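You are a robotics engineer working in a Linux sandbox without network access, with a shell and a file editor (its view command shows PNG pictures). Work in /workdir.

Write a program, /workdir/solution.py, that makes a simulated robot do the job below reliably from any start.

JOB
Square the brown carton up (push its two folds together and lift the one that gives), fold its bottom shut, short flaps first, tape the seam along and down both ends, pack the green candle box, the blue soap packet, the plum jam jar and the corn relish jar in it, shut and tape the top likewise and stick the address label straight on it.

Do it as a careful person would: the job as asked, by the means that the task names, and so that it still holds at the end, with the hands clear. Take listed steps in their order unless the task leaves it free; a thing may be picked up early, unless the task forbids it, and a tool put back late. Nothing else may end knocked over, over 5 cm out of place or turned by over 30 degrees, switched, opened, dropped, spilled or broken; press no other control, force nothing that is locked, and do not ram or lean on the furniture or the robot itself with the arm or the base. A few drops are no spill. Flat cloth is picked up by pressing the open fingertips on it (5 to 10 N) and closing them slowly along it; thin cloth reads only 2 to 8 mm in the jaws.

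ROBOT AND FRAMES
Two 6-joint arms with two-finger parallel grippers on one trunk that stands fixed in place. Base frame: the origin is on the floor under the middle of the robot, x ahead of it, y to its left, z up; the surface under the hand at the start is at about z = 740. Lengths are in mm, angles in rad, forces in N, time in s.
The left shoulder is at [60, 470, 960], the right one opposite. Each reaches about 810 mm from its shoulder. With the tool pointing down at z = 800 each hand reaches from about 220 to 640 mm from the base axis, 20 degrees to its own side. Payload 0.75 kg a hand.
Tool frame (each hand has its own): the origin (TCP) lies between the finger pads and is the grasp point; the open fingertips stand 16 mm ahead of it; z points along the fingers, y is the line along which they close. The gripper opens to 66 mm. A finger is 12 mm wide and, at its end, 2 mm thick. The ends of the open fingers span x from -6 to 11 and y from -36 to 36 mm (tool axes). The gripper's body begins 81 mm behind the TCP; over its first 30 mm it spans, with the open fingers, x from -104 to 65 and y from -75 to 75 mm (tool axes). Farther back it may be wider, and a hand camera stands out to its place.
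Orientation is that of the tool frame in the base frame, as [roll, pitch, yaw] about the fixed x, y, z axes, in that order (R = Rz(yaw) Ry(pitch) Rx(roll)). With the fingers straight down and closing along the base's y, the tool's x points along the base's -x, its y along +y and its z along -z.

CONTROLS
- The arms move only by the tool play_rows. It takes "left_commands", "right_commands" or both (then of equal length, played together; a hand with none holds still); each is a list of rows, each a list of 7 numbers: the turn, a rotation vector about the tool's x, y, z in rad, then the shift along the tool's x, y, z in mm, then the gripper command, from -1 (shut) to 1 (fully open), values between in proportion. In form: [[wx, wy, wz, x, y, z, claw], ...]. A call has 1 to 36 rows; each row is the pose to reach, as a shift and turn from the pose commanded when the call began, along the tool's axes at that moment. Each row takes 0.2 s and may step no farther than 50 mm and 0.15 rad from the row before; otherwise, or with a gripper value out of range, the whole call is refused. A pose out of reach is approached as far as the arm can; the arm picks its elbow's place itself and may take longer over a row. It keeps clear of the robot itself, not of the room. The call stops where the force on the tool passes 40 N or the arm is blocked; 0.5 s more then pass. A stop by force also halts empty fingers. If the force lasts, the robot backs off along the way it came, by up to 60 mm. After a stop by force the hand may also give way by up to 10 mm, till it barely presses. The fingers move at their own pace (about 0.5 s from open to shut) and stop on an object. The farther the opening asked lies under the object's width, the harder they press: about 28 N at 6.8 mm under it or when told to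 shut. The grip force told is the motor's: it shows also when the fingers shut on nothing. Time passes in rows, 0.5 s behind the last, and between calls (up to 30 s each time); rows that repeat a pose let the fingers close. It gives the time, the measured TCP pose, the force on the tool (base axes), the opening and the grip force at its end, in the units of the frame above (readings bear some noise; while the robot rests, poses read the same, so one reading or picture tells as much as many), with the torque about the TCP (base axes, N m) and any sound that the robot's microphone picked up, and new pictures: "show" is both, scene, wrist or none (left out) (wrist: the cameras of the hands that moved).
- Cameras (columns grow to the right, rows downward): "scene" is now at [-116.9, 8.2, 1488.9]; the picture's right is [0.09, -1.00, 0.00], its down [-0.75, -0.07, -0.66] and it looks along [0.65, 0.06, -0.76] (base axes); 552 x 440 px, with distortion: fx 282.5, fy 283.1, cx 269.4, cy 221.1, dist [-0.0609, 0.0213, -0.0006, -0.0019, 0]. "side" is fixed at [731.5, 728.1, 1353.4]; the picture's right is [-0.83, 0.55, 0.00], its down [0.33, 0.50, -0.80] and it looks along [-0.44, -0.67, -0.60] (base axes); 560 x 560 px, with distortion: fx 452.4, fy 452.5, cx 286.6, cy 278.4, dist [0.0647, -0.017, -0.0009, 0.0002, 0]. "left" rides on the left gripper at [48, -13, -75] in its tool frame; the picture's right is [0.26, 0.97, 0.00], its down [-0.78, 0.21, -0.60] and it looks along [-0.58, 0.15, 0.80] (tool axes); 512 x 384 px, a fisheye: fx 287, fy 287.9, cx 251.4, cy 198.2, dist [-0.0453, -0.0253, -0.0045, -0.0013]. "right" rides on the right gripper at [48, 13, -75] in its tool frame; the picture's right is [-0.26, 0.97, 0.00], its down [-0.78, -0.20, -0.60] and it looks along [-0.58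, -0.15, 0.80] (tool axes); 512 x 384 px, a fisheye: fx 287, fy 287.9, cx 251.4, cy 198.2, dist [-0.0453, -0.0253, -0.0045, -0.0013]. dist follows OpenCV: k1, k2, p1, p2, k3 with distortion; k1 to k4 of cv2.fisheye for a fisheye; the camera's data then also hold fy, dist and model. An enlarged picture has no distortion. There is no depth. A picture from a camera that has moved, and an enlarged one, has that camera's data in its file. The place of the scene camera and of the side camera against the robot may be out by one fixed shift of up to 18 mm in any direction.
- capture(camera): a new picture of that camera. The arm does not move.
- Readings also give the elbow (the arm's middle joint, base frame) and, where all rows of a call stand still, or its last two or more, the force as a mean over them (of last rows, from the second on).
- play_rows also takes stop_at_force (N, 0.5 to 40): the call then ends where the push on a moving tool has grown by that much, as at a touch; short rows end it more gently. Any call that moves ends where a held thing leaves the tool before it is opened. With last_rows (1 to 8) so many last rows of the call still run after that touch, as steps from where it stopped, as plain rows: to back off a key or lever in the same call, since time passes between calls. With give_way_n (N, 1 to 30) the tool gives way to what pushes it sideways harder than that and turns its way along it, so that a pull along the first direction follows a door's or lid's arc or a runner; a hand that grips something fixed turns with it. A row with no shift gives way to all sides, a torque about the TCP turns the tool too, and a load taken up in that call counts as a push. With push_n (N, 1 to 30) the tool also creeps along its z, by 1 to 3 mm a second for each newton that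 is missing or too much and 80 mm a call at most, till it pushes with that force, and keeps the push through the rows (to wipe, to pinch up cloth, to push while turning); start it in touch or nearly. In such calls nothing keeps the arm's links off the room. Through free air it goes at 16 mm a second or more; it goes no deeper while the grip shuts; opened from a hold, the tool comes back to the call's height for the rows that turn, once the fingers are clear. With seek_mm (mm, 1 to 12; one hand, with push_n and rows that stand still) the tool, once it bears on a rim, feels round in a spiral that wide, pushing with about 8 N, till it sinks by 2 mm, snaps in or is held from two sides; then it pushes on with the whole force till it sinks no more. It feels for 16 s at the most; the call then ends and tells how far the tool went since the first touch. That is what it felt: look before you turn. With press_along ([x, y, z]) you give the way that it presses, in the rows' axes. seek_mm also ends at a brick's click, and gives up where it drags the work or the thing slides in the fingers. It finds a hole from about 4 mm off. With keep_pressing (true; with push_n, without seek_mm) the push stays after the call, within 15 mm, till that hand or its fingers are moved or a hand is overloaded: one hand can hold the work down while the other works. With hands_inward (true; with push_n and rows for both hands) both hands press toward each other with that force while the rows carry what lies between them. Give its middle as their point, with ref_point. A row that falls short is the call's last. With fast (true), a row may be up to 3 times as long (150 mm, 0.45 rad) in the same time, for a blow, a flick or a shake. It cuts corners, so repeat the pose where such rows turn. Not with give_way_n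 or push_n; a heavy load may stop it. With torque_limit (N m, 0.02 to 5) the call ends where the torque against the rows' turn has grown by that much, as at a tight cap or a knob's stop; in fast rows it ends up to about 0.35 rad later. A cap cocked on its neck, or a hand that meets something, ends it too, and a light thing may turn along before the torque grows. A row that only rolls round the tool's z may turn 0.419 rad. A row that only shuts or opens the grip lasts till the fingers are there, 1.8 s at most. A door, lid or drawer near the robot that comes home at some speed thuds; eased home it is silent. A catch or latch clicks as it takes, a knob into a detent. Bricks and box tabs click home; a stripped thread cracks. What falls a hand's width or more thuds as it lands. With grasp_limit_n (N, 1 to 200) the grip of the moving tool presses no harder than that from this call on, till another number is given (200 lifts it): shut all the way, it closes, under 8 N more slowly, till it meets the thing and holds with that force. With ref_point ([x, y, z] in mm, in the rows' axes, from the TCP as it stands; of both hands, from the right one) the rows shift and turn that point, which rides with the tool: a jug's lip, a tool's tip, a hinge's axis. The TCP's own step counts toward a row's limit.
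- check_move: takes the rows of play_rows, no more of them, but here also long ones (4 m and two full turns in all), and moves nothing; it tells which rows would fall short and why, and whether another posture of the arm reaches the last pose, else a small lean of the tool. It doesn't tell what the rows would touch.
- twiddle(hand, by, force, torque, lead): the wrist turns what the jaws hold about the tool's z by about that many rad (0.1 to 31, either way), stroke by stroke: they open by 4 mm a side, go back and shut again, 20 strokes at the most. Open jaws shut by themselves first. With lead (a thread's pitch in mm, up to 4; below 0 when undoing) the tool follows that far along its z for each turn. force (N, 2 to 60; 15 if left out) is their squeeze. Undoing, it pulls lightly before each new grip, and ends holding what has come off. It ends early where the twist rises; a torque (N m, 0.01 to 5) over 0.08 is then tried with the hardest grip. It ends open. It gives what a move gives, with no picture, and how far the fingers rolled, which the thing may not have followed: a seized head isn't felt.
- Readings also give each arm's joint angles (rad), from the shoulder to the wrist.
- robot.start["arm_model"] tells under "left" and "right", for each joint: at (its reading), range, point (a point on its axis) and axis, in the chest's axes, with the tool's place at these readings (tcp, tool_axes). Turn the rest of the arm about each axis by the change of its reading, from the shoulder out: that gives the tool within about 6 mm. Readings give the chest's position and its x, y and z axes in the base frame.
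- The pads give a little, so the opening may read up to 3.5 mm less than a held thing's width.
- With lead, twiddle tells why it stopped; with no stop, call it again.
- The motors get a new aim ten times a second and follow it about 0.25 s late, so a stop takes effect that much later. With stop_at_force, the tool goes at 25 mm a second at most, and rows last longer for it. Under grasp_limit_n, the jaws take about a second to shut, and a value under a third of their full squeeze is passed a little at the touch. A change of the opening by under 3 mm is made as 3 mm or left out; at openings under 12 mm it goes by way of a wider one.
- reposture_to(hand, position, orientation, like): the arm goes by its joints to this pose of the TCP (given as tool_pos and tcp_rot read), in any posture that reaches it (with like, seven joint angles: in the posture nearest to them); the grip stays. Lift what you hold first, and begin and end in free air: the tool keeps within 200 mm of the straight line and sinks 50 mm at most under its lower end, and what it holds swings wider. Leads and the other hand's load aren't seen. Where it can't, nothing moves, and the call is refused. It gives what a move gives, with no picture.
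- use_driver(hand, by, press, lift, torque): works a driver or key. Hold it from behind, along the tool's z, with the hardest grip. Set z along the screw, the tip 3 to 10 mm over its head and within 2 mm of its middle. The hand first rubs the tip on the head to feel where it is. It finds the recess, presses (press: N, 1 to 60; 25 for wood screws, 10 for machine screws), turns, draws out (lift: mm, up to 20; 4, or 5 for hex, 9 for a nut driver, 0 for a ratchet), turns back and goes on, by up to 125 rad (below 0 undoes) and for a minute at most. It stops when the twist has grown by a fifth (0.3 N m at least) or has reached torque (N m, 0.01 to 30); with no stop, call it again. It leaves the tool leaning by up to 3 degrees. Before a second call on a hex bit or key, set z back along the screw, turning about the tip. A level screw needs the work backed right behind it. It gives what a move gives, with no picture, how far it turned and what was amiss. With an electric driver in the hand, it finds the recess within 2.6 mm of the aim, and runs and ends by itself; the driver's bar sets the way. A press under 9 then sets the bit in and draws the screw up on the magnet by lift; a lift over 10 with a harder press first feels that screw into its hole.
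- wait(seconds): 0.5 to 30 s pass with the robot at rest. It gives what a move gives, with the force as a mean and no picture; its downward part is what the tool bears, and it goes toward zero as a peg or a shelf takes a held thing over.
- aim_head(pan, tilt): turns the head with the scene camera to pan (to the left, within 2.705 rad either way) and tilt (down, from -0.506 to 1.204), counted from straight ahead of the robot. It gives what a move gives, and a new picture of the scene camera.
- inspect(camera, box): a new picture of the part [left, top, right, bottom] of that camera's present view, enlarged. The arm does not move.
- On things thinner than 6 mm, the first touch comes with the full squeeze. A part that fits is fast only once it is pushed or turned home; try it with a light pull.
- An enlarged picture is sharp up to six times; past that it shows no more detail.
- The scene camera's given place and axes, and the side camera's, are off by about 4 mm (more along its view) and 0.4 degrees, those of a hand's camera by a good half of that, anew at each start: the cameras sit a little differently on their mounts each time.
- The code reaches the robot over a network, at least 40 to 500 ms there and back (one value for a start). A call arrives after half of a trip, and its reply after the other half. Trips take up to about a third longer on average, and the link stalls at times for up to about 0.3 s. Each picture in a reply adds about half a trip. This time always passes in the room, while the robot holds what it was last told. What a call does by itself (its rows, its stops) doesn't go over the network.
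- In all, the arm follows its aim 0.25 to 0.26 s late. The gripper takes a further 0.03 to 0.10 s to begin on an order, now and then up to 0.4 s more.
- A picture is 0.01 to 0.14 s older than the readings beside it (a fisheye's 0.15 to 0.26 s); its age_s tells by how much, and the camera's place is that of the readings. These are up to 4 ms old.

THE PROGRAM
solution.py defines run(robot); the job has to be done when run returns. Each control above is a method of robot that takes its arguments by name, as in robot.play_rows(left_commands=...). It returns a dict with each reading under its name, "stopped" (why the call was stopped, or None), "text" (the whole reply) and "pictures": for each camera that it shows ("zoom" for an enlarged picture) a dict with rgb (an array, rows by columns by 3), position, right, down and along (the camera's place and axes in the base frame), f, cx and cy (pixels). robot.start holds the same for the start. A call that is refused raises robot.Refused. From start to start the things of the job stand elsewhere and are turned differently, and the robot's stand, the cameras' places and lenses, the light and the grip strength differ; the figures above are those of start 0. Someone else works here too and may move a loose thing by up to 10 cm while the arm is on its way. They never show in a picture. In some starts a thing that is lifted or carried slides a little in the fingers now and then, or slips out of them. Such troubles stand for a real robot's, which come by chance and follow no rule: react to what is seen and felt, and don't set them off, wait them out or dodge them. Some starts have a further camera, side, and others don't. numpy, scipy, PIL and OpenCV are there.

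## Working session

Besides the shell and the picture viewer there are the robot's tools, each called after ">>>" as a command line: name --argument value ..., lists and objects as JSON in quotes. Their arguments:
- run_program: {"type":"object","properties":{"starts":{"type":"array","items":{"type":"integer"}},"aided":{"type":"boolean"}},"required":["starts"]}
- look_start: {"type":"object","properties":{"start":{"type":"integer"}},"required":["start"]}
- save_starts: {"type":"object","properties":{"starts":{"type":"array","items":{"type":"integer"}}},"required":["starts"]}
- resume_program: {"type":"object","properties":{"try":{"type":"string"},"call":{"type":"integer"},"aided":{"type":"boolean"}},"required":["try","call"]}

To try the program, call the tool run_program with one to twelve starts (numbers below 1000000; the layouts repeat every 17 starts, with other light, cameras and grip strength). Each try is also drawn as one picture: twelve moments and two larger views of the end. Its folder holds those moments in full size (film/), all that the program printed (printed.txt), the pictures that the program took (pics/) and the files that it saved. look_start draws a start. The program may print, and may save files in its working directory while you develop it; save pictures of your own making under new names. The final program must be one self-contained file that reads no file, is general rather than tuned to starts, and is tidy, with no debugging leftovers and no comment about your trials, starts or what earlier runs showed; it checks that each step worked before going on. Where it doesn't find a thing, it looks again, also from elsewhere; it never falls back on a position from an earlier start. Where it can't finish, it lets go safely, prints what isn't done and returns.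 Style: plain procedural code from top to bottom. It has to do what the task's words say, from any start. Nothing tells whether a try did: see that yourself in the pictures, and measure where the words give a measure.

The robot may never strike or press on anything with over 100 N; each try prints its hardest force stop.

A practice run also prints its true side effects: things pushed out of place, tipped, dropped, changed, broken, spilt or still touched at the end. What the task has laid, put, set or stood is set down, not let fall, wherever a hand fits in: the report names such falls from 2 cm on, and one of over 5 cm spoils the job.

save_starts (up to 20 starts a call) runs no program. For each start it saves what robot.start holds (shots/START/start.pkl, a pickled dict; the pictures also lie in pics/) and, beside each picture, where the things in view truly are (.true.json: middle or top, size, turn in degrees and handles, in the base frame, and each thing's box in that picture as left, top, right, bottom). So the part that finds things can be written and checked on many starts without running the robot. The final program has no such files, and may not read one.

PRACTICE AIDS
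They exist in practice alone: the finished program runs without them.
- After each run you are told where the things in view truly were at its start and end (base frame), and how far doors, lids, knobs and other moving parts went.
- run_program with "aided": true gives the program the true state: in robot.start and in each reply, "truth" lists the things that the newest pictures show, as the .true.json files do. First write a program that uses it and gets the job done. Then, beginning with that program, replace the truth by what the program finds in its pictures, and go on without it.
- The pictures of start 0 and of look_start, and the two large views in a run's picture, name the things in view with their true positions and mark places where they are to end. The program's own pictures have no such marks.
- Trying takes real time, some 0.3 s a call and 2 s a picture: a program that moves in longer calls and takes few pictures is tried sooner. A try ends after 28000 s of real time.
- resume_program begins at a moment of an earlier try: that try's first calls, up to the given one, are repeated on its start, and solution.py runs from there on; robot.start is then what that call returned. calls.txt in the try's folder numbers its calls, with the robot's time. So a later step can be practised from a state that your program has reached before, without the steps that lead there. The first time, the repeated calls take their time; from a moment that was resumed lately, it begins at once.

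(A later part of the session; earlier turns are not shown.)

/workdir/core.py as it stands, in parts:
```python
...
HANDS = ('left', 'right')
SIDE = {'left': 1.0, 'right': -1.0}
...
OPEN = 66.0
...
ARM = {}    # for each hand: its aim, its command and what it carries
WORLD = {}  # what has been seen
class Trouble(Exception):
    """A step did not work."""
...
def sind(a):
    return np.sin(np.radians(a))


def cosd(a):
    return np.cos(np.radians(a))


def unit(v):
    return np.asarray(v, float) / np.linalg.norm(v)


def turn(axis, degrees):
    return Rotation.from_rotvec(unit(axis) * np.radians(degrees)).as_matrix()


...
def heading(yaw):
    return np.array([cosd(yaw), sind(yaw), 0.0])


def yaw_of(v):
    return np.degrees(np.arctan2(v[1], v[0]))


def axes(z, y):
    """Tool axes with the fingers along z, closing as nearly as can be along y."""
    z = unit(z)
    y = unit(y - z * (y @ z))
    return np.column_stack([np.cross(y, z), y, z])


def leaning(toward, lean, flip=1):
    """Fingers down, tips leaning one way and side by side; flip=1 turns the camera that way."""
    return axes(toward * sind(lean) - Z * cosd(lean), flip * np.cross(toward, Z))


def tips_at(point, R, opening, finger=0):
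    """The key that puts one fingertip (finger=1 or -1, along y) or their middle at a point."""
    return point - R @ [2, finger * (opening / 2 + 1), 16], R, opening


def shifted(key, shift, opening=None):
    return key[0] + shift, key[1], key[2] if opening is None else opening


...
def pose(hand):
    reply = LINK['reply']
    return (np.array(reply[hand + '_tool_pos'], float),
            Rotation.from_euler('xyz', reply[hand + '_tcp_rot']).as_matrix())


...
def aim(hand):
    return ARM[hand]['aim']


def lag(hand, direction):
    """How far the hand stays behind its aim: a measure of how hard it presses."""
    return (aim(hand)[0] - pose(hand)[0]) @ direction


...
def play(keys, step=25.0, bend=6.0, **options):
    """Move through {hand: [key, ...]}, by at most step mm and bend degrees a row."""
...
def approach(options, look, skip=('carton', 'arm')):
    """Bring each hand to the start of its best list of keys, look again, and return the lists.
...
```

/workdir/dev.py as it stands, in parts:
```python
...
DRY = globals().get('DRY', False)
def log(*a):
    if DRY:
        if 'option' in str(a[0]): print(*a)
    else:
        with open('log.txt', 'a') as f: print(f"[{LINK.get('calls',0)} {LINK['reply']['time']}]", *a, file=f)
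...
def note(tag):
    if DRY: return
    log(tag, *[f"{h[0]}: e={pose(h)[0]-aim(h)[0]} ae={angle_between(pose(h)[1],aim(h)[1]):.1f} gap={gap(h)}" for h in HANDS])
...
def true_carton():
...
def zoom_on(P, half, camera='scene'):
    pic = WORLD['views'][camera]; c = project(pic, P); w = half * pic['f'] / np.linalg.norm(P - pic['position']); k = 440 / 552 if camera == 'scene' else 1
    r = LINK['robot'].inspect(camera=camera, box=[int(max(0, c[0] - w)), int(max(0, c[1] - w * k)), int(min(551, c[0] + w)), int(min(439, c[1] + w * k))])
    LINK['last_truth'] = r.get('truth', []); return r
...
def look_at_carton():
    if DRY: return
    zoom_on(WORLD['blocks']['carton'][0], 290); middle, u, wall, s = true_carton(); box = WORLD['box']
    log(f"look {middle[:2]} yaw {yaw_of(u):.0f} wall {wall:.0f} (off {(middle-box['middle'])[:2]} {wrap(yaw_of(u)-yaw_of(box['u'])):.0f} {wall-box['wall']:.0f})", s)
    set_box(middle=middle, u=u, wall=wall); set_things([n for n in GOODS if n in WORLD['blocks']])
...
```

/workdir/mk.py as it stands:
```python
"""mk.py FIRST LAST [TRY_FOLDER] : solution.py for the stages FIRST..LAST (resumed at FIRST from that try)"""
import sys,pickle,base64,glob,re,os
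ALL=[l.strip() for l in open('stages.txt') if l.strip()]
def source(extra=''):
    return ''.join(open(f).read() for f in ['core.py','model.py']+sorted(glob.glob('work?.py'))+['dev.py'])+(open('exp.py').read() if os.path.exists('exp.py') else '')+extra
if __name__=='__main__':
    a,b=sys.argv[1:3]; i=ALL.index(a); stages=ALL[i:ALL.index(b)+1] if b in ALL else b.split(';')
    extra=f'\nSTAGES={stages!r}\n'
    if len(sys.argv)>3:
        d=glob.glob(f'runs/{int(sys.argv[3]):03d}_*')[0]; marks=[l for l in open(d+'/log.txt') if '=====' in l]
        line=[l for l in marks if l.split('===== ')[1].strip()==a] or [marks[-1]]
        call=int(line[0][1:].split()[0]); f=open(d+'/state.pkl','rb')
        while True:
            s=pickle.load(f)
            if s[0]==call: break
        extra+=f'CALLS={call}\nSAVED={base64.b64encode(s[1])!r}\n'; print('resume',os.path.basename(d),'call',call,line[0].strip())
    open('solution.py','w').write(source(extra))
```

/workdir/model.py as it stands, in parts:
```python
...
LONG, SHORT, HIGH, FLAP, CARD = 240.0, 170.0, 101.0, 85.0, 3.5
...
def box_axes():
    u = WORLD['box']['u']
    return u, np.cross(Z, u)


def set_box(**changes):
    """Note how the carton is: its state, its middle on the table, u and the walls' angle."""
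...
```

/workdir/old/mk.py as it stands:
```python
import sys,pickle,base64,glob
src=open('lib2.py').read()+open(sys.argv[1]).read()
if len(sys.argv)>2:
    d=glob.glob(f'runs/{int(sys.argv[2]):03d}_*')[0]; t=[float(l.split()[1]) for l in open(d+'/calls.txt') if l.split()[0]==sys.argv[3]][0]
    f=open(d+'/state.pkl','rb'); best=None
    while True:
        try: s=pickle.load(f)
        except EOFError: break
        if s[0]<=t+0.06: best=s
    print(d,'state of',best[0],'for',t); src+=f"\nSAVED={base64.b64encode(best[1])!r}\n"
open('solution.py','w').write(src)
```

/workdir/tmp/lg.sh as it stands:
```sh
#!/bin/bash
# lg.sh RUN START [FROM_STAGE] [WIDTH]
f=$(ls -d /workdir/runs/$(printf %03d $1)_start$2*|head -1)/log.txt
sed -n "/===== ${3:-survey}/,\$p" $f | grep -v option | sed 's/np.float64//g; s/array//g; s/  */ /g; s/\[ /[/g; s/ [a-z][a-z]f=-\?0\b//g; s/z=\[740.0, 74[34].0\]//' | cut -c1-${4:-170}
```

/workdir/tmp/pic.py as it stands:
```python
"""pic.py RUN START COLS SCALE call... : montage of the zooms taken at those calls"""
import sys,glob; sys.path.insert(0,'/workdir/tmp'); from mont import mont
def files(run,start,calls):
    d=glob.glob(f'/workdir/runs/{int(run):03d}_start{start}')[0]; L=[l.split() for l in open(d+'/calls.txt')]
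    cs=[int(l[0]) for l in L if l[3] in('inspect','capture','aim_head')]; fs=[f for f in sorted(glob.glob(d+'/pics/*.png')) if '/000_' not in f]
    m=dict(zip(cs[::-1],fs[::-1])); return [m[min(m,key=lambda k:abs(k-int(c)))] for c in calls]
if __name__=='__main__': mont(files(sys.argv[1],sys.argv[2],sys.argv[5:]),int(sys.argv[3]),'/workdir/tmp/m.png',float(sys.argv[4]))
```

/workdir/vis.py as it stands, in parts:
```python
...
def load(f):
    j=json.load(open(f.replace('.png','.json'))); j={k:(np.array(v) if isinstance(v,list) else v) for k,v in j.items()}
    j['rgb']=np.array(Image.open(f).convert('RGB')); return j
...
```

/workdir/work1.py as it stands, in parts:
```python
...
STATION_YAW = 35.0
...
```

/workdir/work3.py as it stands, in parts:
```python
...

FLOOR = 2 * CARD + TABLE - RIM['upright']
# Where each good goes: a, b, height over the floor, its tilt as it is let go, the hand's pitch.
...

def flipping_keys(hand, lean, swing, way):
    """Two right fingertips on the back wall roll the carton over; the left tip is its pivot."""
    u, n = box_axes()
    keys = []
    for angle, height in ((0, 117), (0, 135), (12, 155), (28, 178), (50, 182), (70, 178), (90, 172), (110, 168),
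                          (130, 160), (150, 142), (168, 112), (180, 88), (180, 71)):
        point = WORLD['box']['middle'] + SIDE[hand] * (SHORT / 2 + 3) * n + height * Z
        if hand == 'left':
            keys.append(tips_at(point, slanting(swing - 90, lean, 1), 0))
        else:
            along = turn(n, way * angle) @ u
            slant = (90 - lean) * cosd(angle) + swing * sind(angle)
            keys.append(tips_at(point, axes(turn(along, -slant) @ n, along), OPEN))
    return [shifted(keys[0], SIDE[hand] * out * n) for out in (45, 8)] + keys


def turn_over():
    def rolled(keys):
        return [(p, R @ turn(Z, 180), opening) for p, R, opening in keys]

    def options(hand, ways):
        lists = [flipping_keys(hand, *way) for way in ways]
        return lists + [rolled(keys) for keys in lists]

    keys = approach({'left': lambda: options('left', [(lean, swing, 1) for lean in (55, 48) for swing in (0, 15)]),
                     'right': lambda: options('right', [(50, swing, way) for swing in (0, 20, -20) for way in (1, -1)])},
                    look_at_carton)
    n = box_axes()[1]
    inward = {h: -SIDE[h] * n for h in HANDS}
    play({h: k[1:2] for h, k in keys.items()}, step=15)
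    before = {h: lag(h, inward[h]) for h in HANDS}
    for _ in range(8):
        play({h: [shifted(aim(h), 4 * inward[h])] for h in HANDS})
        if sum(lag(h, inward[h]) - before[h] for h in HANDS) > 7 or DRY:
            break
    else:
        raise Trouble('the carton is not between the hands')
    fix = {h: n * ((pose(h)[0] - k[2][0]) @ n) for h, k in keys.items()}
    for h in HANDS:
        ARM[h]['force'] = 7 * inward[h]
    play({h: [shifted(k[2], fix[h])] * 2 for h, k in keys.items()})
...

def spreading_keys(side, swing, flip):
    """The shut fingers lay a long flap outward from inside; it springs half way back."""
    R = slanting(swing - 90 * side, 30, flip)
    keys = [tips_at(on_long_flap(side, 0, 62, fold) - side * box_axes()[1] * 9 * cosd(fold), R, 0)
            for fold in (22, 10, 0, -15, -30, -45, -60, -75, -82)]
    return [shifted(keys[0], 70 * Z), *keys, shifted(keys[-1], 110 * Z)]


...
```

View /workdir/start0/pics/000_side.png

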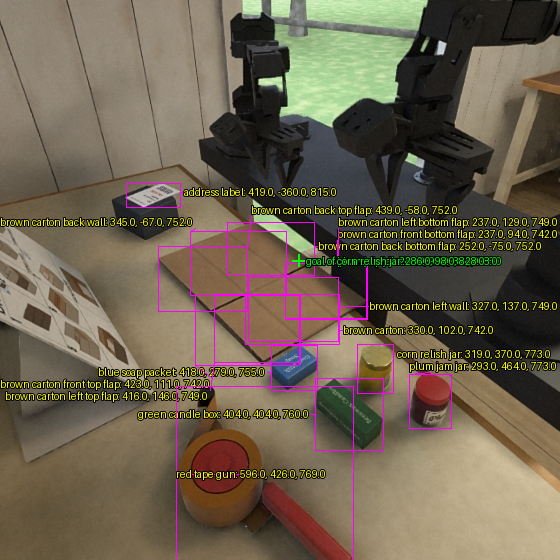

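View /workdir/start0/pics/000_scene.png

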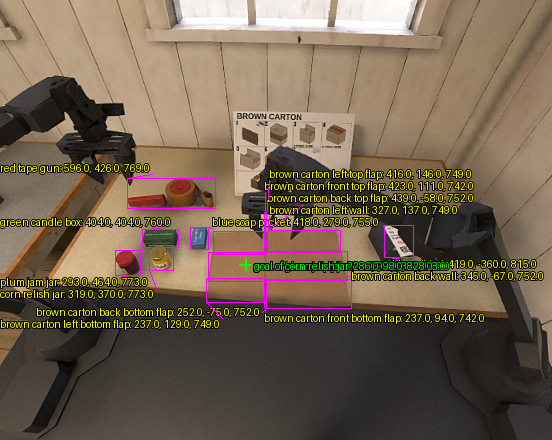

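```bash
cd /workdir && python3 - <<'E'
import re
s=open('mk.py').read()
s=s.replace("d=glob.glob(f'runs/{int(sys.argv[3]):03d}_*')[0];","d=glob.glob(f'runs/{int(sys.argv[3]):03d}_start'+(sys.argv[4] if len(sys.argv)>4 else '*'))[0];")
open('mk.py','w').write(s)
E
tmp/lg.sh 70 5 fold_long_flaps 200; ls runs/070_start5; tail -3 runs/070_start5/calls.txt
```

```text
[141 228.3] ===== fold_long_flaps
[144 240.0] look [368.5 8.8] yaw 27 wall 88 (off [0. 0.] 0 0) tilt=90 z=[826.0, 927.0] bbf=-5 bw=92 fbf=-7 ftf=1 lbf=94 lw=88 rbf=95
[149 249.8] folded l: e=[1.2 -1.9 3.5] ae=0.7 gap=0.0 r: e=[5.5 -1.5 8.4] ae=1.3 gap=0.0
[150 249.8] look [371.5 6.8] yaw 27 wall 88 (off [3. -2.] 0 0) tilt=90 z=[826.0, 927.0] bbf=86 btf=1 bw=92 fbf=90 lbf=93 lw=88 rbf=91
[153 255.2] holding l: e=[1.4 -2.4 3.5] ae=0.9 gap=0.0 r: e=[2.3 3.7 17.1] ae=2.4 gap=66.0
[155 257.1] look [371.5 8.8] yaw 27 wall 88 (off [0. 2.] 0 0) tilt=90 z=[826.0, 927.0] bbf=90 bw=92 fbf=87 lbf=93 lw=88 rbf=91 rw=88
[155 257.1] ===== take_gun
[158 269.6] gun ([450.0, 406.0, 769.0], -82.0, 0)
[166 287.1] gun up l: e=[0.7 -1.4 -12.6] ae=2.2 gap=21.6 r: e=[2.4 4. 17.3] ae=2.4 gap=66.0
[166 287.1] ===== tape_seam
[167 292.1] roller [-162.4 25.9 7.4] lag [1, 1, 19] 21.6 
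[172 296.4] held [0.4 -2.4 1.8] roller [-163.6 7.2 -16.6] was [-162.7 -1.7 -18.4]
[177 300.8] held [0.4 -2.1 1.5] roller [-162.2 -0.1 -20.4] was [-163.7 0.8 -20. ]
[178 303.6] roller [-136.9 -0.8 -60.5] lag [0, 0, -2] 21.6 
[179 305.0] roller [-135.2 -1. -62.9] lag [4, -1, -1] 21.6 
[181 307.1] roller [-134.6 0.3 -44.1] lag [3, 0, 2] 21.6 
[182 308.6] roller [-134.5 1.1 -23.6] lag [2, -1, 2] 21.6 
[183 310.0] roller [-134.1 1.3 -9.5] lag [2, -1, 3] 21.6 
[184 312.4] roller [-143.7 1.4 34.1] lag [-1, -1, 1] 21.6 
[188 315.0] held [0.3 -1.7 1.3] roller [-115.2 0. 36.3] was [-114.7 0.6 35.3]
[189 315.0] !! ['heard: rip']
[189 317.9] roller [-112.8 -5.4 14.1] lag [-1, -2, -16] 21.6 heard: rip
[190 317.9] !! ['heard: rip']
[190 319.9] roller [-81.5 -4.7 13.7] lag [1, -2, -16] 21.6 heard: rip
[193 323.2] !! ['heard: rip, rip']
[193 326.2] roller [-0.9 -4.9 13.7] lag [1, -1, -16] 21.6 heard: rip, rip
[194 326.2] !! ['heard: rip, rip, rip']
[194 329.7] roller [99.7 -2.1 14.2] lag [2, -3, -16] 21.6 heard: rip, rip, rip
[195 329.7] !! ['heard: rip']
[195 331.3] roller [118.4 -2.9 14.3] lag [1, -1, -16] 21.6 heard: rip
[197 331.3] look [371.5 7.8] yaw 27 wall 88 (off [0. -1.] 0 0) tilt=90 z=[826.0, 927.0] bbf=90 bw=92 fbf=90 lbf=93 lw=88 rbf=91 rw=88
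[199 338.3] look [371.5 7.8] yaw 27 wall 88 (off [0. 0.] 0 0) tilt=90 z=[826.0, 927.0] bbf=90 bw=92 fbf=90 lbf=93 rbf=91 rw=88
[203 346.4] roller [163.8 2.3 31.9] lag [0, -2, -9] 21.6 
[208 351.7] held [0.5 -2.8 -0. ] roller [155.9 4.5 -5.6] was [160.6 -1. -8.3]
[213 355.8] held [0.5 -2.8 0.6] roller [158.8 -0.9 -5.7] was [159.3 -1.3 -8. ]
[214 357.5] roller [137.9 -1.4 -10.9] lag [-1, 1, 5] 21.6 
[215 357.5] !! ['heard: rip']
[215 359.1] roller [134.6 0.5 -8.8] lag [-10, -5, 0] 21.6 heard: rip
[216 359.1] !! ['heard: rip']
[216 361.2] roller [133.2 0.1 -34.6] lag [-8, -4, -8] 21.6 heard: rip
[217 363.1] roller [127.4 -6. -56.6] lag [1, 4, -17] 23.6 
[219 369.4] roller [137.4 -1.5 -65.4] lag [-7, -2, 0] 23.4 
[220 369.4] !! ['heard: snap']
[220 372.8] roller [162.5 29.1 46.6] lag [0, 2, 4] 23.2 heard: snap
[222 374.5] ===== put_gun_back
[225 379.4] held [-0.3 1.5 -3.7] roller [206.5 255.3 -118. ] was [180.2 245.1 -115.3]
[230 392.6] gun ([453.0, 408.0, 769.0], -77.0, 0)
[230 392.6] ===== turn_over
[234 412.3] look [372.5 11.8] yaw 27 wall 88 (off [1. 4.] 0 0) tilt=90 z=[826.0, 927.0] bbf=90 bw=92 fbf=90 ftf=1 lbf=93 lw=88 rbf=91 rw=88
[241 420.1] {'left': ([-0.2, 0.4, 0. ]), 'right': ([2.9, -5.6, -0. ])}
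[241 420.1] clamped l: e=[-2.8 1.3 -4.3] ae=0.7 gap=0.0 r: e=[-6.3 0.9 -4.5] ae=2.7 gap=66.0
[242 420.1] look [371.8 15.6] yaw 25 wall 88 (off [-0.7 3.8] -2 0) tilt=90 z=[826.0, 927.0] bbf=90 bw=92 fbf=90 ftf=1 lbf=93 lw=88 rbf=91 rw=88
[243 426.2] half l: e=[1.9 0.6 4.5] ae=0.9 gap=0.0 r: e=[-10.6 8.4 -1.5] ae=2.1 gap=65.6
[244 426.2] tilt=107 z=[870.0, 968.0] bbf=90 btf=5 bw=92 fbf=90 ftf=1 lbf=93 rbf=91 rw=88
[245 426.2] !! ['stopped in row 22 (left hand): the force on the tool passed its limit at 49 N (the readings are from after the stop); the commanded pose is now the measured one']
[245 431.7] TROUBLE stopped in row 22 (left hand): the force on the tool passed its limit at 49 N (the readings are from after the stop); the commanded pose is now the measured one
[246 431.7] END tilt=113 z=[882.0, 976.0] bbf=90 btf=7 bw=92 fbf=90 ftf=2 lbf=93 rbf=91 rtf=-1 rw=88
calls.txt
film
film.png
forces.pkl
log.txt
pics
printed.txt
solution.py
state.pkl
truth.pkl
244 426.5 s inspect
245 431.7 s play_rows
246 432.0 s inspect
```

```bash
cd /workdir && python3 tmp/pic.py 70 5 3 0.8 242 244 246 && python3 -c "
from PIL import Image; print(Image.open('/workdir/tmp/m.png').size)"; ls runs/070_start5/film
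```

```text
(1344, 448)
00_0s.png
01_21s.png
02_43s.png
03_60s.png
04_82s.png
05_105s.png
06_142s.png
07_188s.png
08_241s.png
09_284s.png
10_358s.png
11_432s.png
```

View /workdir/tmp/m.png

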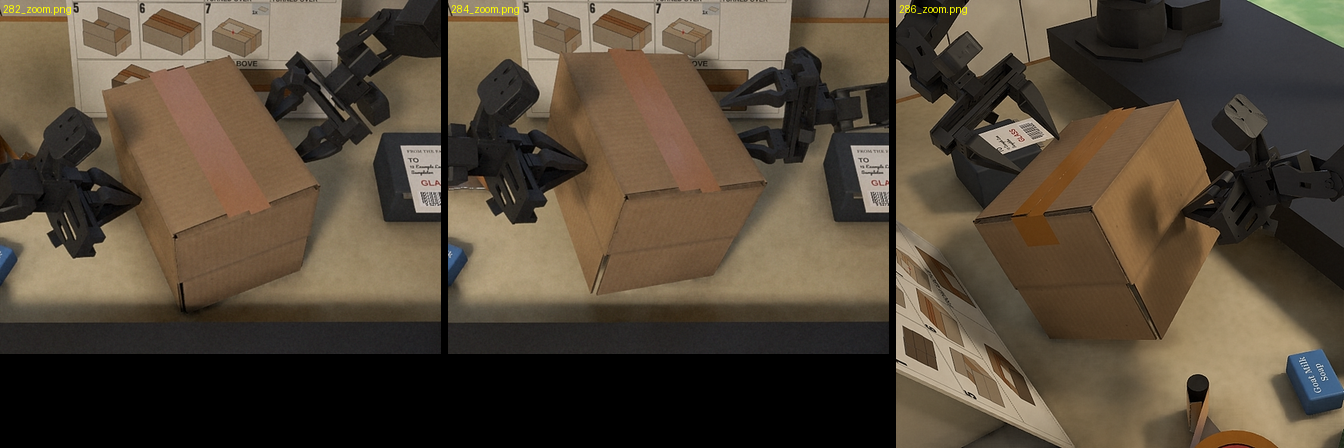

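```bash
cd /workdir && cat tmp/dbg.py; cat exp.py 2>/dev/null; python3 - <<'E'
s=open('work3.py').read()
a=s.index("def flipping_keys"); b=s.index("def spreading_keys")
new='''def flipping_keys(hand, lean, swing, way):
    """Two right fingertips on the back wall roll the carton over; the left tip is its pivot."""
    start, first = WORLD['box']['middle'], yaw_of(WORLD['box']['u'])
    keys = []
    for share, yaw, angle, height in (
            (0, first, 0, 117), (0, first, 0, 145), *[(1, FLIP_YAW, *step) for step in (
                (0, 165), (12, 175), (28, 190), (50, 192), (70, 188), (90, 180), (110, 172), (130, 165), (150, 150),
                (168, 125), (180, 105))], (1, STATION_YAW, 180, 95), (1, STATION_YAW, 180, 71)):
        u, n = heading(yaw), heading(yaw + 90)
        point = start + share * (WORLD['station'] - start) + SIDE[hand] * (SHORT / 2 + 3) * n + height * Z
        if hand == 'left':
            keys.append(tips_at(point, leaning(heading(yaw + swing - 90), lean), 0))
        else:
            along = turn(n, way * angle) @ u
            slant = (90 - lean) * cosd(angle) + swing * sind(angle)
            keys.append(tips_at(point, axes(turn(along, -slant) @ n, along), OPEN))
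    return [shifted(keys[0], SIDE[hand] * out * box_axes()[1]) for out in (45, 8)] + keys


def turn_over():
    def rolled(keys):
        return [(p, R @ turn(Z, 180), opening) for p, R, opening in keys]

    def options(hand, ways):
        lists = [flipping_keys(hand, *way) for way in ways]
        return lists + [rolled(keys) for keys in lists]

    keys = approach({'left': lambda: options('left', [(lean, swing, 1) for lean in (55, 48) for swing in (0, 15)]),
                     'right': lambda: options('right', [(50, swing, way) for swing in (0, 20, -20) for way in (1, -1)])},
                    look_at_carton)
    n = box_axes()[1]
    inward = {h: -SIDE[h] * n for h in HANDS}
    play({h: k[1:2] for h, k in keys.items()}, step=15)
    before = {h: lag(h, inward[h]) for h in HANDS}
    for _ in range(8):
        play({h: [shifted(aim(h), 4 * inward[h])] for h in HANDS})
        if sum(lag(h, inward[h]) - before[h] for h in HANDS) > 7 or DRY:
            break
    else:
        raise Trouble('the carton is not between the hands')
    fix = {h: n * ((pose(h)[0] - k[2][0]) @ n) for h, k in keys.items()}
    for h in HANDS:
        ARM[h]['force'] = 10 * inward[h]
    play({h: [shifted(k[2], fix[h])] * 2 for h, k in keys.items()})
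    log(fix); note('clamped'); look_at_carton()
    for a, b in ((3, 4), (4, 5), (5, 8), (8, 10), (10, 13), (13, 16), (16, 17)):
        play({h: [shifted(key, fix[h]) for key in k[a:b]] for h, k in keys.items()}, step=8, bend=5)
        note(f'key {b}'); zoom_on(WORLD['blocks']['carton'][0], 290); log(true_carton()[3], [ARM[h]['command'][0] - pose(h)[0] for h in HANDS])
    for h in HANDS:
        ARM[h]['force'] = None
    play({h: [shifted(aim(h), -12 * inward[h]), shifted(aim(h), -45 * inward[h] + 30 * Z)] for h in HANDS}, step=8)
    set_box(state='upright', flaps_up=FLAP, wall=90, middle=WORLD['station'], u=heading(STATION_YAW))
    look_at_carton()


'''
s=s[:a]+new+s[b:]
s=s.replace("FLOOR = 2","FLIP_YAW = 25.0\nFLOOR = 2")
open('work3.py','w').write(s)
E
export OMP_NUM_THREADS=1; time python3 dry.py -v 5 7 | grep -E "turn_over|---|TROUBLE|spread"
```

```text
import sys; sys.path.insert(0,'/workdir'); import dry,mk,numpy as np
def upto(n,stage):
    R=dry.Fake(n); M={'DRY':True}; exec(compile(mk.source(f'\nSTAGES={mk.ALL[:mk.ALL.index(stage)] if stage in mk.ALL else mk.ALL!r}\n'),'sol','exec'),M); R.M=M
    def feel(ds,reach,**kw): M['play']({h:[M['shifted'](M['aim'](h),(18 if h=='right' else 10)*d)] for h,d in ds.items()})
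    M['feel']=feel; M['squeeze']=lambda:24; M['bear_down']=lambda *a:0*M['Z']; M['run'](R); np.set_printoptions(precision=2); return M
def follow(M,h,keys):
    for q in M['postures'](h,*keys[0][:2]):
        out=[]
        for k in keys:
            q2=M['inverse'](h,k[0],k[1],q)
            out.append(None if q2 is None else q2.round(2).tolist()); q=q if q2 is None else q2
        print(*out,sep='\n'); print()
--- 5: 195 calls 461.3 s, cpu 6 
   turn_over left option 4/8 margin 0.57 q4 0.25 elbow 2.07 {}
   turn_over right option 1/12 margin 0.25 q4 0.96 elbow 0.86 {}
   spread_flaps left option 3/6 margin 0.88 q4 0.46 elbow 1.45 {}
   spread_flaps right option 0/6 margin 0.46 q4 1.29 elbow 0.78 {}
--- 7: 185 calls 448.1 s, cpu 5 
   turn_over left option 4/8 margin 0.57 q4 0.25 elbow 2.07 {}
   turn_over right option 1/12 margin 0.25 q4 0.96 elbow 0.86 {}
   spread_flaps left option 3/6 margin 0.88 q4 0.46 elbow 1.45 {}
   spread_flaps right option 0/6 margin 0.46 q4 1.29 elbow 0.78 {}
real	0m6.651s
user	0m10.864s
sys	0m0.542s
```

```bash
cd /workdir && python3 - <<'E'
s=open('work3.py').read()
s=s.replace("""(16, 17)):
        play(""","""(16, 17)):
        across = unit((keys['left'][b - 1][0] - keys['right'][b - 1][0]) * [1, 1, 0])
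        for h in HANDS:
            inward[h] = -SIDE[h] * across
            ARM[h]['force'] = 10 * inward[h]
        play(""")
open('work3.py','w').write(s)
E
python3 mk.py turn_over pack_all 70 5
```

```text
resume 070_start5 call 230 [230 392.6] ===== turn_over
```

>>> resume_program --try "070_start5" --call 230 --aided true

```text
start 5: the program ran to its end; ended at 440 s after 26 calls; force stops 1, the hardest at 40 N; side effects: farm carton back is still touched; farm carton front bottom is still touched; picture: runs/071_start5/film.png
truly, at the start (base frame, mm): brown carton middle [315.0, 105.0, 742.0], turned -90.0 degrees; green candle box middle [301.0, 426.0, 760.0], turned 119.0 degrees; brown carton inside top [270.0, 105.0, 828.0], turned -90.0 degrees; blue soap packet middle [302.0, 311.0, 755.0], turned -111.0 degrees; plum jam jar middle [205.0, 405.0, 773.0], turned -90.0 degrees; corn relish jar middle [205.0, 305.0, 773.0], turned -90.0 degrees; address label middle [395.0, -300.0, 815.0], turned -90.0 degrees; label feeder middle [421.0, -300.0, 777.0], turned -90.0 degrees; red tape gun middle [450.0, 406.0, 769.0], turned -82.0 degrees
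truly, at the end (base frame, mm): brown carton middle [348.0, 110.0, 876.0], turned -164.0 degrees; green candle box middle [301.0, 426.0, 760.0], turned 119.0 degrees; brown carton inside top [372.0, 27.0, 921.0], turned -164.0 degrees; blue soap packet middle [302.0, 311.0, 755.0], turned -111.0 degrees; plum jam jar middle [205.0, 405.0, 773.0], turned -90.0 degrees; corn relish jar middle [205.0, 305.0, 773.0], turned -90.0 degrees; address label middle [395.0, -300.0, 815.0], turned -90.0 degrees; brown carton back wall middle [389.0, -59.0, 876.0], turned to 92.3 degrees (shut 90.0, open 0.0); brown carton front bottom flap middle [360.0, 69.0, 926.0], turned to 90.3 degrees (shut 90.0, open 0.0); brown carton back bottom flap middle [377.0, -17.0, 927.0], turned to 89.8 degrees (shut 90.0, open 0.0); brown carton right bottom flap middle [293.0, 3.0, 922.0], turned to 91.0 degrees (shut 90.0, open 0.0); brown carton back top flap middle [389.0, -58.0, 783.0], turned to 1.5 degrees (shut 90.0, open 0.0); brown carton left bottom flap middle [444.0, 49.0, 921.0], turned to 92.7 degrees (shut 90.0, open 0.0); brown carton right wall middle [251.0, -7.0, 876.0], turned to 87.7 degrees (shut 90.0, open 0.0); brown carton left wall middle [486.0, 58.0, 876.0], turned to 87.7 degrees (shut 90.0, open 0.0); brown carton front top flap middle [350.0, 103.0, 782.0], turned to 8.9 degrees (shut 90.0, open 0.0)
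truly, parts that move: brown carton left wall turns from 90 (shut) to 0 (open) degrees: 2 at the start, 2 to 128.7 on the way, 87.7 at the end; brown carton left top flap turns from 90 (shut) to 0 (open) degrees: 0 at the start, 0 to 0 on the way, 0 at the end; brown carton left bottom flap turns from 90 (shut) to 0 (open) degrees: 0 at the start, 0 to 172 on the way, 92.7 at the end; brown carton front top flap turns from 90 (shut) to 0 (open) degrees: 0 at the start, 0 to 8.9 on the way, 8.9 at the end; brown carton front bottom flap turns from 90 (shut) to 0 (open) degrees: 0 at the start, -6.9 to 90.3 on the way, 90.3 at the end; brown carton back wall turns from 90 (shut) to 0 (open) degrees: 178 at the start, 51.3 to 178 on the way, 92.3 at the end; brown carton back top flap turns from 90 (shut) to 0 (open) degrees: 0 at the start, -0.7 to 1.8 on the way, 1.5 at the end; brown carton back bottom flap turns from 90 (shut) to 0 (open) degrees: 0 at the start, -14.2 to 90.3 on the way, 89.8 at the end
TROUBLE in turn_over stopped in row 8 (left hand): the force on the tool passed its limit at 40 N (the readings are from after the stop); the commanded pose is now the measured one ['turn_over:1100', 'play:266']
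```

```bash
cd /workdir; tmp/lg.sh 71 5 turn_over 220; grep inspect runs/071_start5/calls.txt | tail -9 | awk '{print $1}' | xargs python3 tmp/pic.py 71 5 4 0.7
```

```text
[230 392.8] ===== turn_over
[234 412.4] look [372.5 11.8] yaw 27 wall 88 (off [1. 4.] 0 0) tilt=90 z=[826.0, 927.0] bbf=90 bw=92 fbf=90 ftf=1 lbf=93 lw=88 rbf=91 rw=88
[243 422.2] {'left': ([-0.1, 0.1, 0. ]), 'right': ([2.9, -5.6, -0. ])}
[243 422.2] clamped l: e=[0.8 -1.6 0.5] ae=0.2 gap=0.0 r: e=[-1.9 -2.2 -2.7] ae=1.1 gap=66.0
[244 422.2] look [371. 10.5] yaw 23 wall 88 (off [-1.5 -1.3] -4 0) tilt=90 z=[826.0, 927.0] bbf=90 bw=92 fbf=90 ftf=1 lbf=93 lw=88 rbf=91 rw=88
[245 424.1] key 4 l: e=[1.8 -0.7 1.8] ae=0.7 gap=0.0 r: e=[-0.1 -0.8 0.1] ae=0.9 gap=66.0
[246 424.1] tilt=90 z=[826.0, 927.0] bbf=90 bw=92 fbf=90 ftf=1 lbf=93 lw=88 rbf=91 rw=88 [([0.6, -10.5, 23. ]), ([-8.7, 15.1, 25.4])]
[247 426.0] key 5 l: e=[-1.6 -1.8 1.3] ae=0.3 gap=0.0 r: e=[1.2 0.1 -2. ] ae=1.2 gap=66.0
[248 426.0] tilt=90 z=[826.0, 927.0] bbf=90 bw=92 fbf=90 ftf=1 lbf=93 lw=88 rbf=91 rw=88 [([-0.6, -10.7, 23.1]), ([-11.7, 12.2, 21.3])]
[249 429.5] key 8 l: e=[-4.1 -8. 5.6] ae=1.4 gap=0.0 r: e=[-12.6 9.6 -1. ] ae=2.1 gap=66.0
[250 429.5] tilt=90 z=[826.0, 927.0] bbf=90 bw=92 fbf=90 ftf=1 lbf=93 lw=88 rbf=91 rw=88 [([0.4, -3.2, 18. ]), ([-1.5, -1.1, -3.1])]
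[251 432.7] key 10 l: e=[-4.1 -10.3 13.4] ae=2.4 gap=0.0 r: e=[-11.2 10. -1.6] ae=1.9 gap=66.0
[252 432.7] tilt=90 z=[826.0, 927.0] bbf=90 bw=92 fbf=90 ftf=2 lbf=93 lw=88 rbf=91 rw=88 [([-3.7, 2.3, -10.7]), ([1.2, 0.1, 1.5])]
[253 436.9] key 13 l: e=[2. -16.6 41.3] ae=6.3 gap=0.0 r: e=[-10.1 12.3 2.3] ae=1.0 gap=66.0
[254 436.9] tilt=90 z=[825.0, 926.0] bbf=90 btf=-1 bw=92 fbf=90 ftf=8 lbf=93 lw=88 rbf=91 rw=88 [([-8.3, 8.4, -37.1]), ([-2.2, 3.3, 18.7])]
[255 436.9] !! ['stopped in row 8 (left hand): the force on the tool passed its limit at 40 N (the readings are from after the stop); the commanded pose is now the measured one']
[255 439.4] TROUBLE stopped in row 8 (left hand): the force on the tool passed its limit at 40 N (the readings are from after the stop); the commanded pose is now the measured one
[256 439.4] END tilt=90 z=[825.0, 926.0] bbf=90 btf=2 bw=92 fbf=90 ftf=9 lbf=93 lw=88 rbf=91 rw=88
```

View /workdir/tmp/m.png

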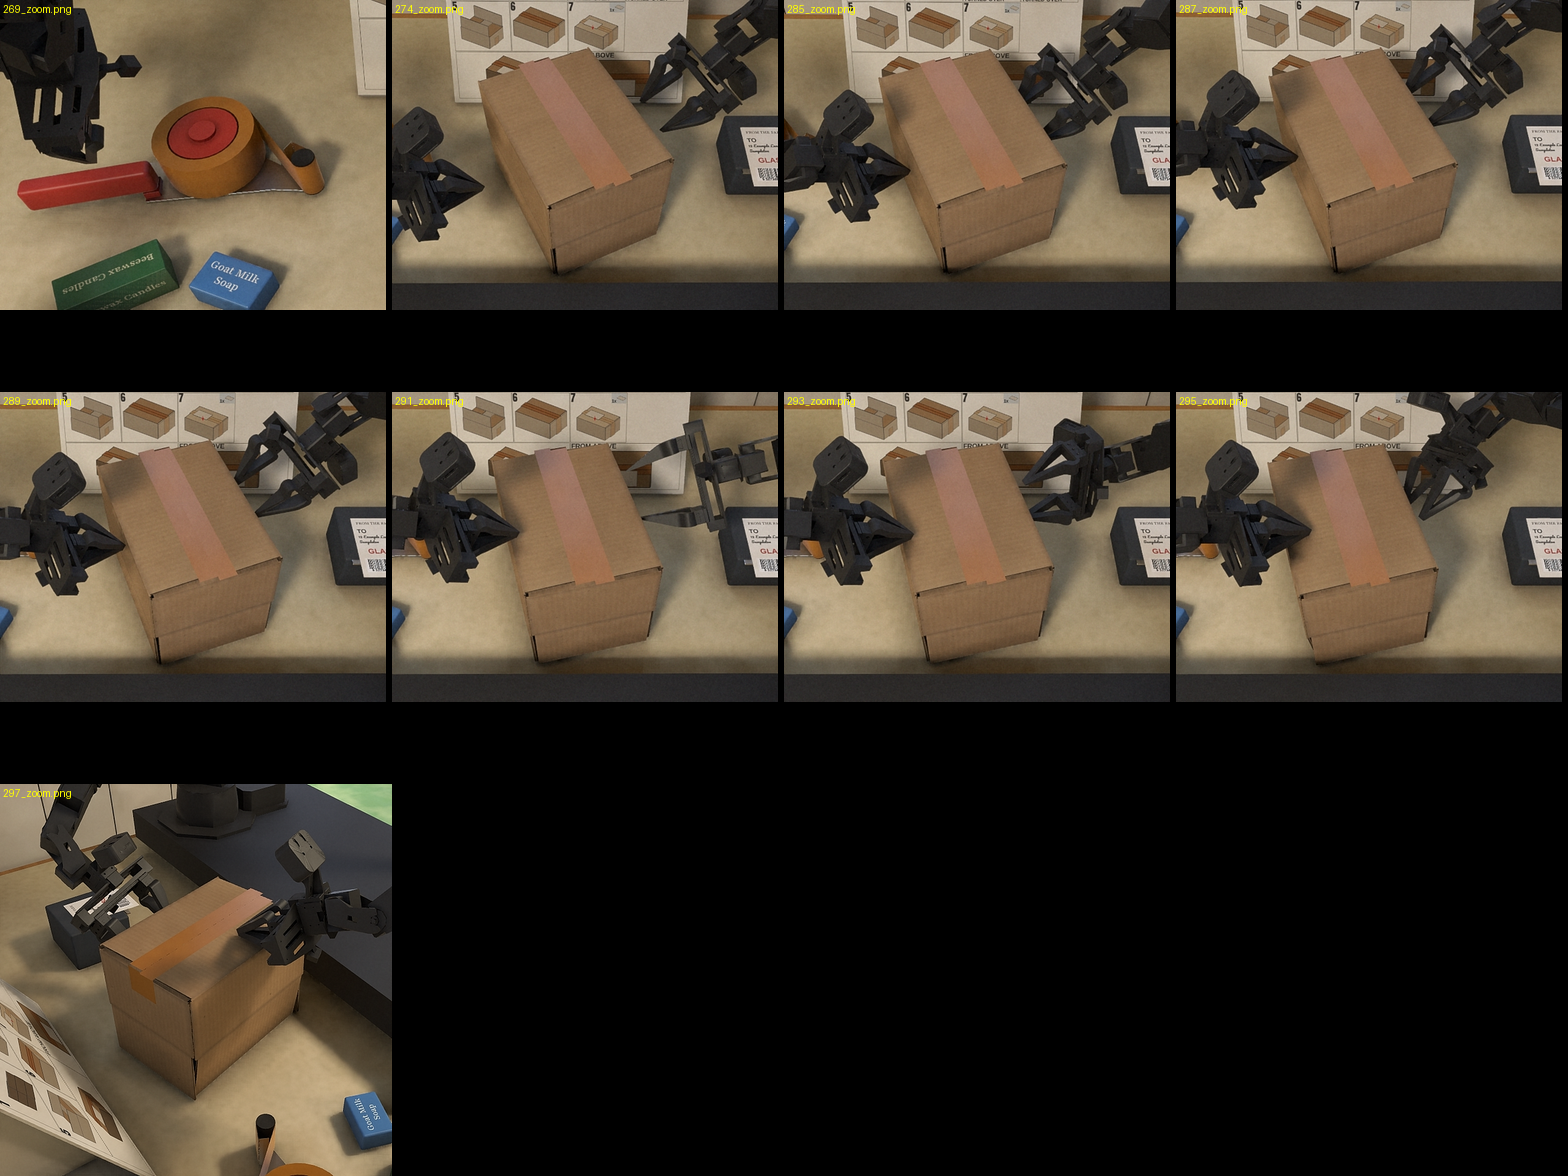

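```bash
cd /workdir && cat > tmp/frc.py <<'E'
"""frc.py RUN START first last"""
import sys,pickle,glob,numpy as np
np.set_printoptions(precision=1,suppress=True,linewidth=200)
d=glob.glob(f'/workdir/runs/{int(sys.argv[1]):03d}_start{sys.argv[2]}')[0]; f=open(d+'/forces.pkl','rb')
while True:
    try: c,r=pickle.load(f)
    except EOFError: break
    if int(sys.argv[3])<=c<=int(sys.argv[4]): print(c,*[f"{h[0]} p={np.array(v[2]).round()} d={v[0][0]-v[2]} F={v[4]}" for h,v in r.items() if len(sys.argv)<6 or h[0]==sys.argv[5]])
E
python3 tmp/frc.py 71 5 236 251; echo; python3 tmp/frc.py 70 5 236 245; tmp/lg.sh 70 5 stand_up 200 | head -12
```

```text
236 l p=[305. 144. 862.] d=[ 1.3 -6.7 14.6] F=[1.2, 0.8, -4.0] r p=[ 440. -119.  866.] d=[1.7 4.  0.7] F=[-5.7, -3.4, 1.3]
237 l p=[307. 143. 866.] d=[ 2.1 -5.6 15. ] F=[-1.2, 1.0, -1.9] r p=[ 440. -119.  866.] d=[1.7 4.  0.7] F=[-4.9, -3.0, 1.2]
238 l p=[306. 143. 864.] d=[-4.  -1.6  8.7] F=[2.7, -1.3, -3.4] r p=[ 440. -119.  866.] d=[1.7 4.  0.7] F=[-5.8, -3.0, 1.6]
239 l p=[322. 110. 864.] d=[-1.6 -5.   1.3] F=[-2.5, 3.9, 0.7] r p=[424. -86. 866.] d=[0.2 3.4 1.2] F=[-5.0, -3.4, 0.9]
240 l p=[324. 106. 865.] d=[-1.6 -4.8  1.1] F=[-2.6, 3.8, 1.7] r p=[424. -83. 866.] d=[-0.9  4.2  0.9] F=[-5.8, -3.4, 0.6]
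241 l p=[325. 104. 862.] d=[-1.  -6.8  3.4] F=[-4.4, 7.7, 2.1] r p=[425. -82. 865.] d=[-3.9  6.8  1.9] F=[-3.6, -7.6, 1.2]
242 l p=[326. 103. 860.] d=[-1.  -9.6  5.7] F=[-6.7, 11.5, 1.6] r p=[426. -82. 864.] d=[-6.9 10.5  2.7] F=[-0.3, -10.1, 2.1]
243 l p=[327. 101. 865.] d=[-1.1 -6.9 20.3] F=[-0.5, 5.6, -2.9] r p=[420. -86. 863.] d=[-10.2  14.4  22.7] F=[9.8, -5.6, -2.9]
245 l p=[328. 102. 894.] d=[  0.6 -10.5  23. ] F=[-3.5, 8.6, -4.3] r p=[421. -85. 894.] d=[-8.7 15.1 25.4] F=[3.6, -9.1, -3.5]
247 l p=[320.  96. 914.] d=[ -0.6 -10.7  23.1] F=[-4.1, 11.5, -3.4] r p=[412. -93. 912.] d=[-11.7  12.2  21.3] F=[10.8, -5.9, -1.2]
249 l p=[318.  90. 945.] d=[ 0.4 -3.2 18. ] F=[0.5, 0.6, -2.4] r p=[395. -86. 934.] d=[-1.5 -1.1 -3.1] F=[1.4, 0.4, 1.6]
251 l p=[318.  88. 941.] d=[ -3.7   2.3 -10.7] F=[-0.8, -1.7, 6.6] r p=[402. -84. 918.] d=[1.2 0.1 1.5] F=[-5.9, -3.2, 1.5]

236 l p=[306. 143. 864.] d=[-3.8 -3.1 10.5] F=[3.7, -2.7, -2.8] r p=[ 440. -119.  866.] d=[2.1 3.4 0.3] F=[-6.2, -2.3, 1.5]
237 l p=[322. 110. 864.] d=[-1.  -5.3  0.9] F=[-2.3, 2.8, 2.0] r p=[424. -86. 866.] d=[0.7 3.3 1. ] F=[-5.5, -3.8, 0.3]
238 l p=[324. 106. 863.] d=[-1.1 -4.9  2. ] F=[-1.7, 4.3, 1.6] r p=[423. -82. 865.] d=[-0.4  3.8  1.3] F=[-5.8, -4.2, 0.7]
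239 l p=[324. 104. 861.] d=[ 0.6 -6.3  4.4] F=[-5.2, 7.3, 2.5] r p=[424. -82. 865.] d=[-3.5  6.3  1.6] F=[-3.0, -7.6, 1.1]
240 l p=[325. 103. 860.] d=[ 0.9 -8.8  5.7] F=[-6.2, 10.9, 2.1] r p=[426. -82. 864.] d=[-6.7 10.6  2.7] F=[-0.8, -10.3, 1.4]
241 l p=[323. 105. 860.] d=[ -0.2 -11.5  24.5] F=[-4.3, 11.7, -3.3] r p=[415. -83. 861.] d=[-26.   26.3  23.5] F=[13.6, -13.8, -1.9]
243 l p=[328. 104. 924.] d=[-8.9 -8.5 -2. ] F=[-6.8, 18.8, 8.1] r p=[409. -80. 910.] d=[-20.6  18.3   1.2] F=[0.2, -24.3, 5.2]
245 l p=[326.  97. 884.] d=[  1.5  -6.8 -54.8] F=[0.8, 0.2, 0.3] r p=[442. -91. 919.] d=[-57.2  38.8 -96.8] F=[-5.6, -2.8, 0.0]
[81 104.5] ===== stand_up
[83 108.9] look [334.8 -1.7] yaw 86 wall 108 (off [0. 0.] 0 0) tilt=0  bw=72 lw=108 rw=108
[89 115.3] look [336.9 -5.1] yaw 86 wall 108 (off [2. -3.4] 0 0) tilt=0  bw=72 lw=108 rw=108
[91 123.8] look [336.9 -4.8] yaw 86 wall 109 (off [0. 0.3] 0 0) tilt=0  bw=71 lw=109 rw=109
[96 130.3] pinched l: e=[4.5 0.3 8.4] ae=1.3 gap=0.0 r: e=[2.2 2.9 -0.2] ae=1.4 gap=3.6
[99 142.0] hanging l: e=[0.7 0.4 0.7] ae=0.3 gap=0.0 r: e=[1.2 1. 5.7] ae=1.7 gap=2.4
[103 147.1] look [395.7 22.6] yaw 28 wall 76 (off [30.7 17.6] -7 4) tilt=90 z=[826.0, 927.0] bbf=-5 btf=2 bw=104 fbf=-7 lw=76 rbf=-1 rw=76
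[103 147.1] ===== fold_bottom_short_flaps
[105 152.2] look [395.7 22.6] yaw 28 wall 76 (off [0. 0.] 0 0) tilt=90 z=[826.0, 927.0] bbf=-5 btf=2 bw=104 fbf=-7 ftf=1 lw=76 rbf=-1 rw=76
[111 159.6] look [353. -2.5] yaw 35 wall 79 (off [4.7 4.2] 0 3) tilt=90 z=[826.0, 927.0] bbf=-5 bw=101 fbf=-3 ftf=1 lw=79 rbf=-1 rw=79
[113 168.1] look [352.1 -3.4] yaw 35 wall 79 (off [-0.9 -0.9] 0 0) tilt=90 z=[826.0, 927.0] bbf=-5 bw=101 fbf=-3 ftf=1 lw=79 rbf=-1 rw=79
[120 180.0] look [365.3 3. ] yaw 37 wall 88 (off [0.3 -2. ] 2 -0) tilt=90 z=[826.0, 928.0] bbf=-5 bw=92 fbf=-3 ftf=3 lw=88 rbf=113 rw=88
```

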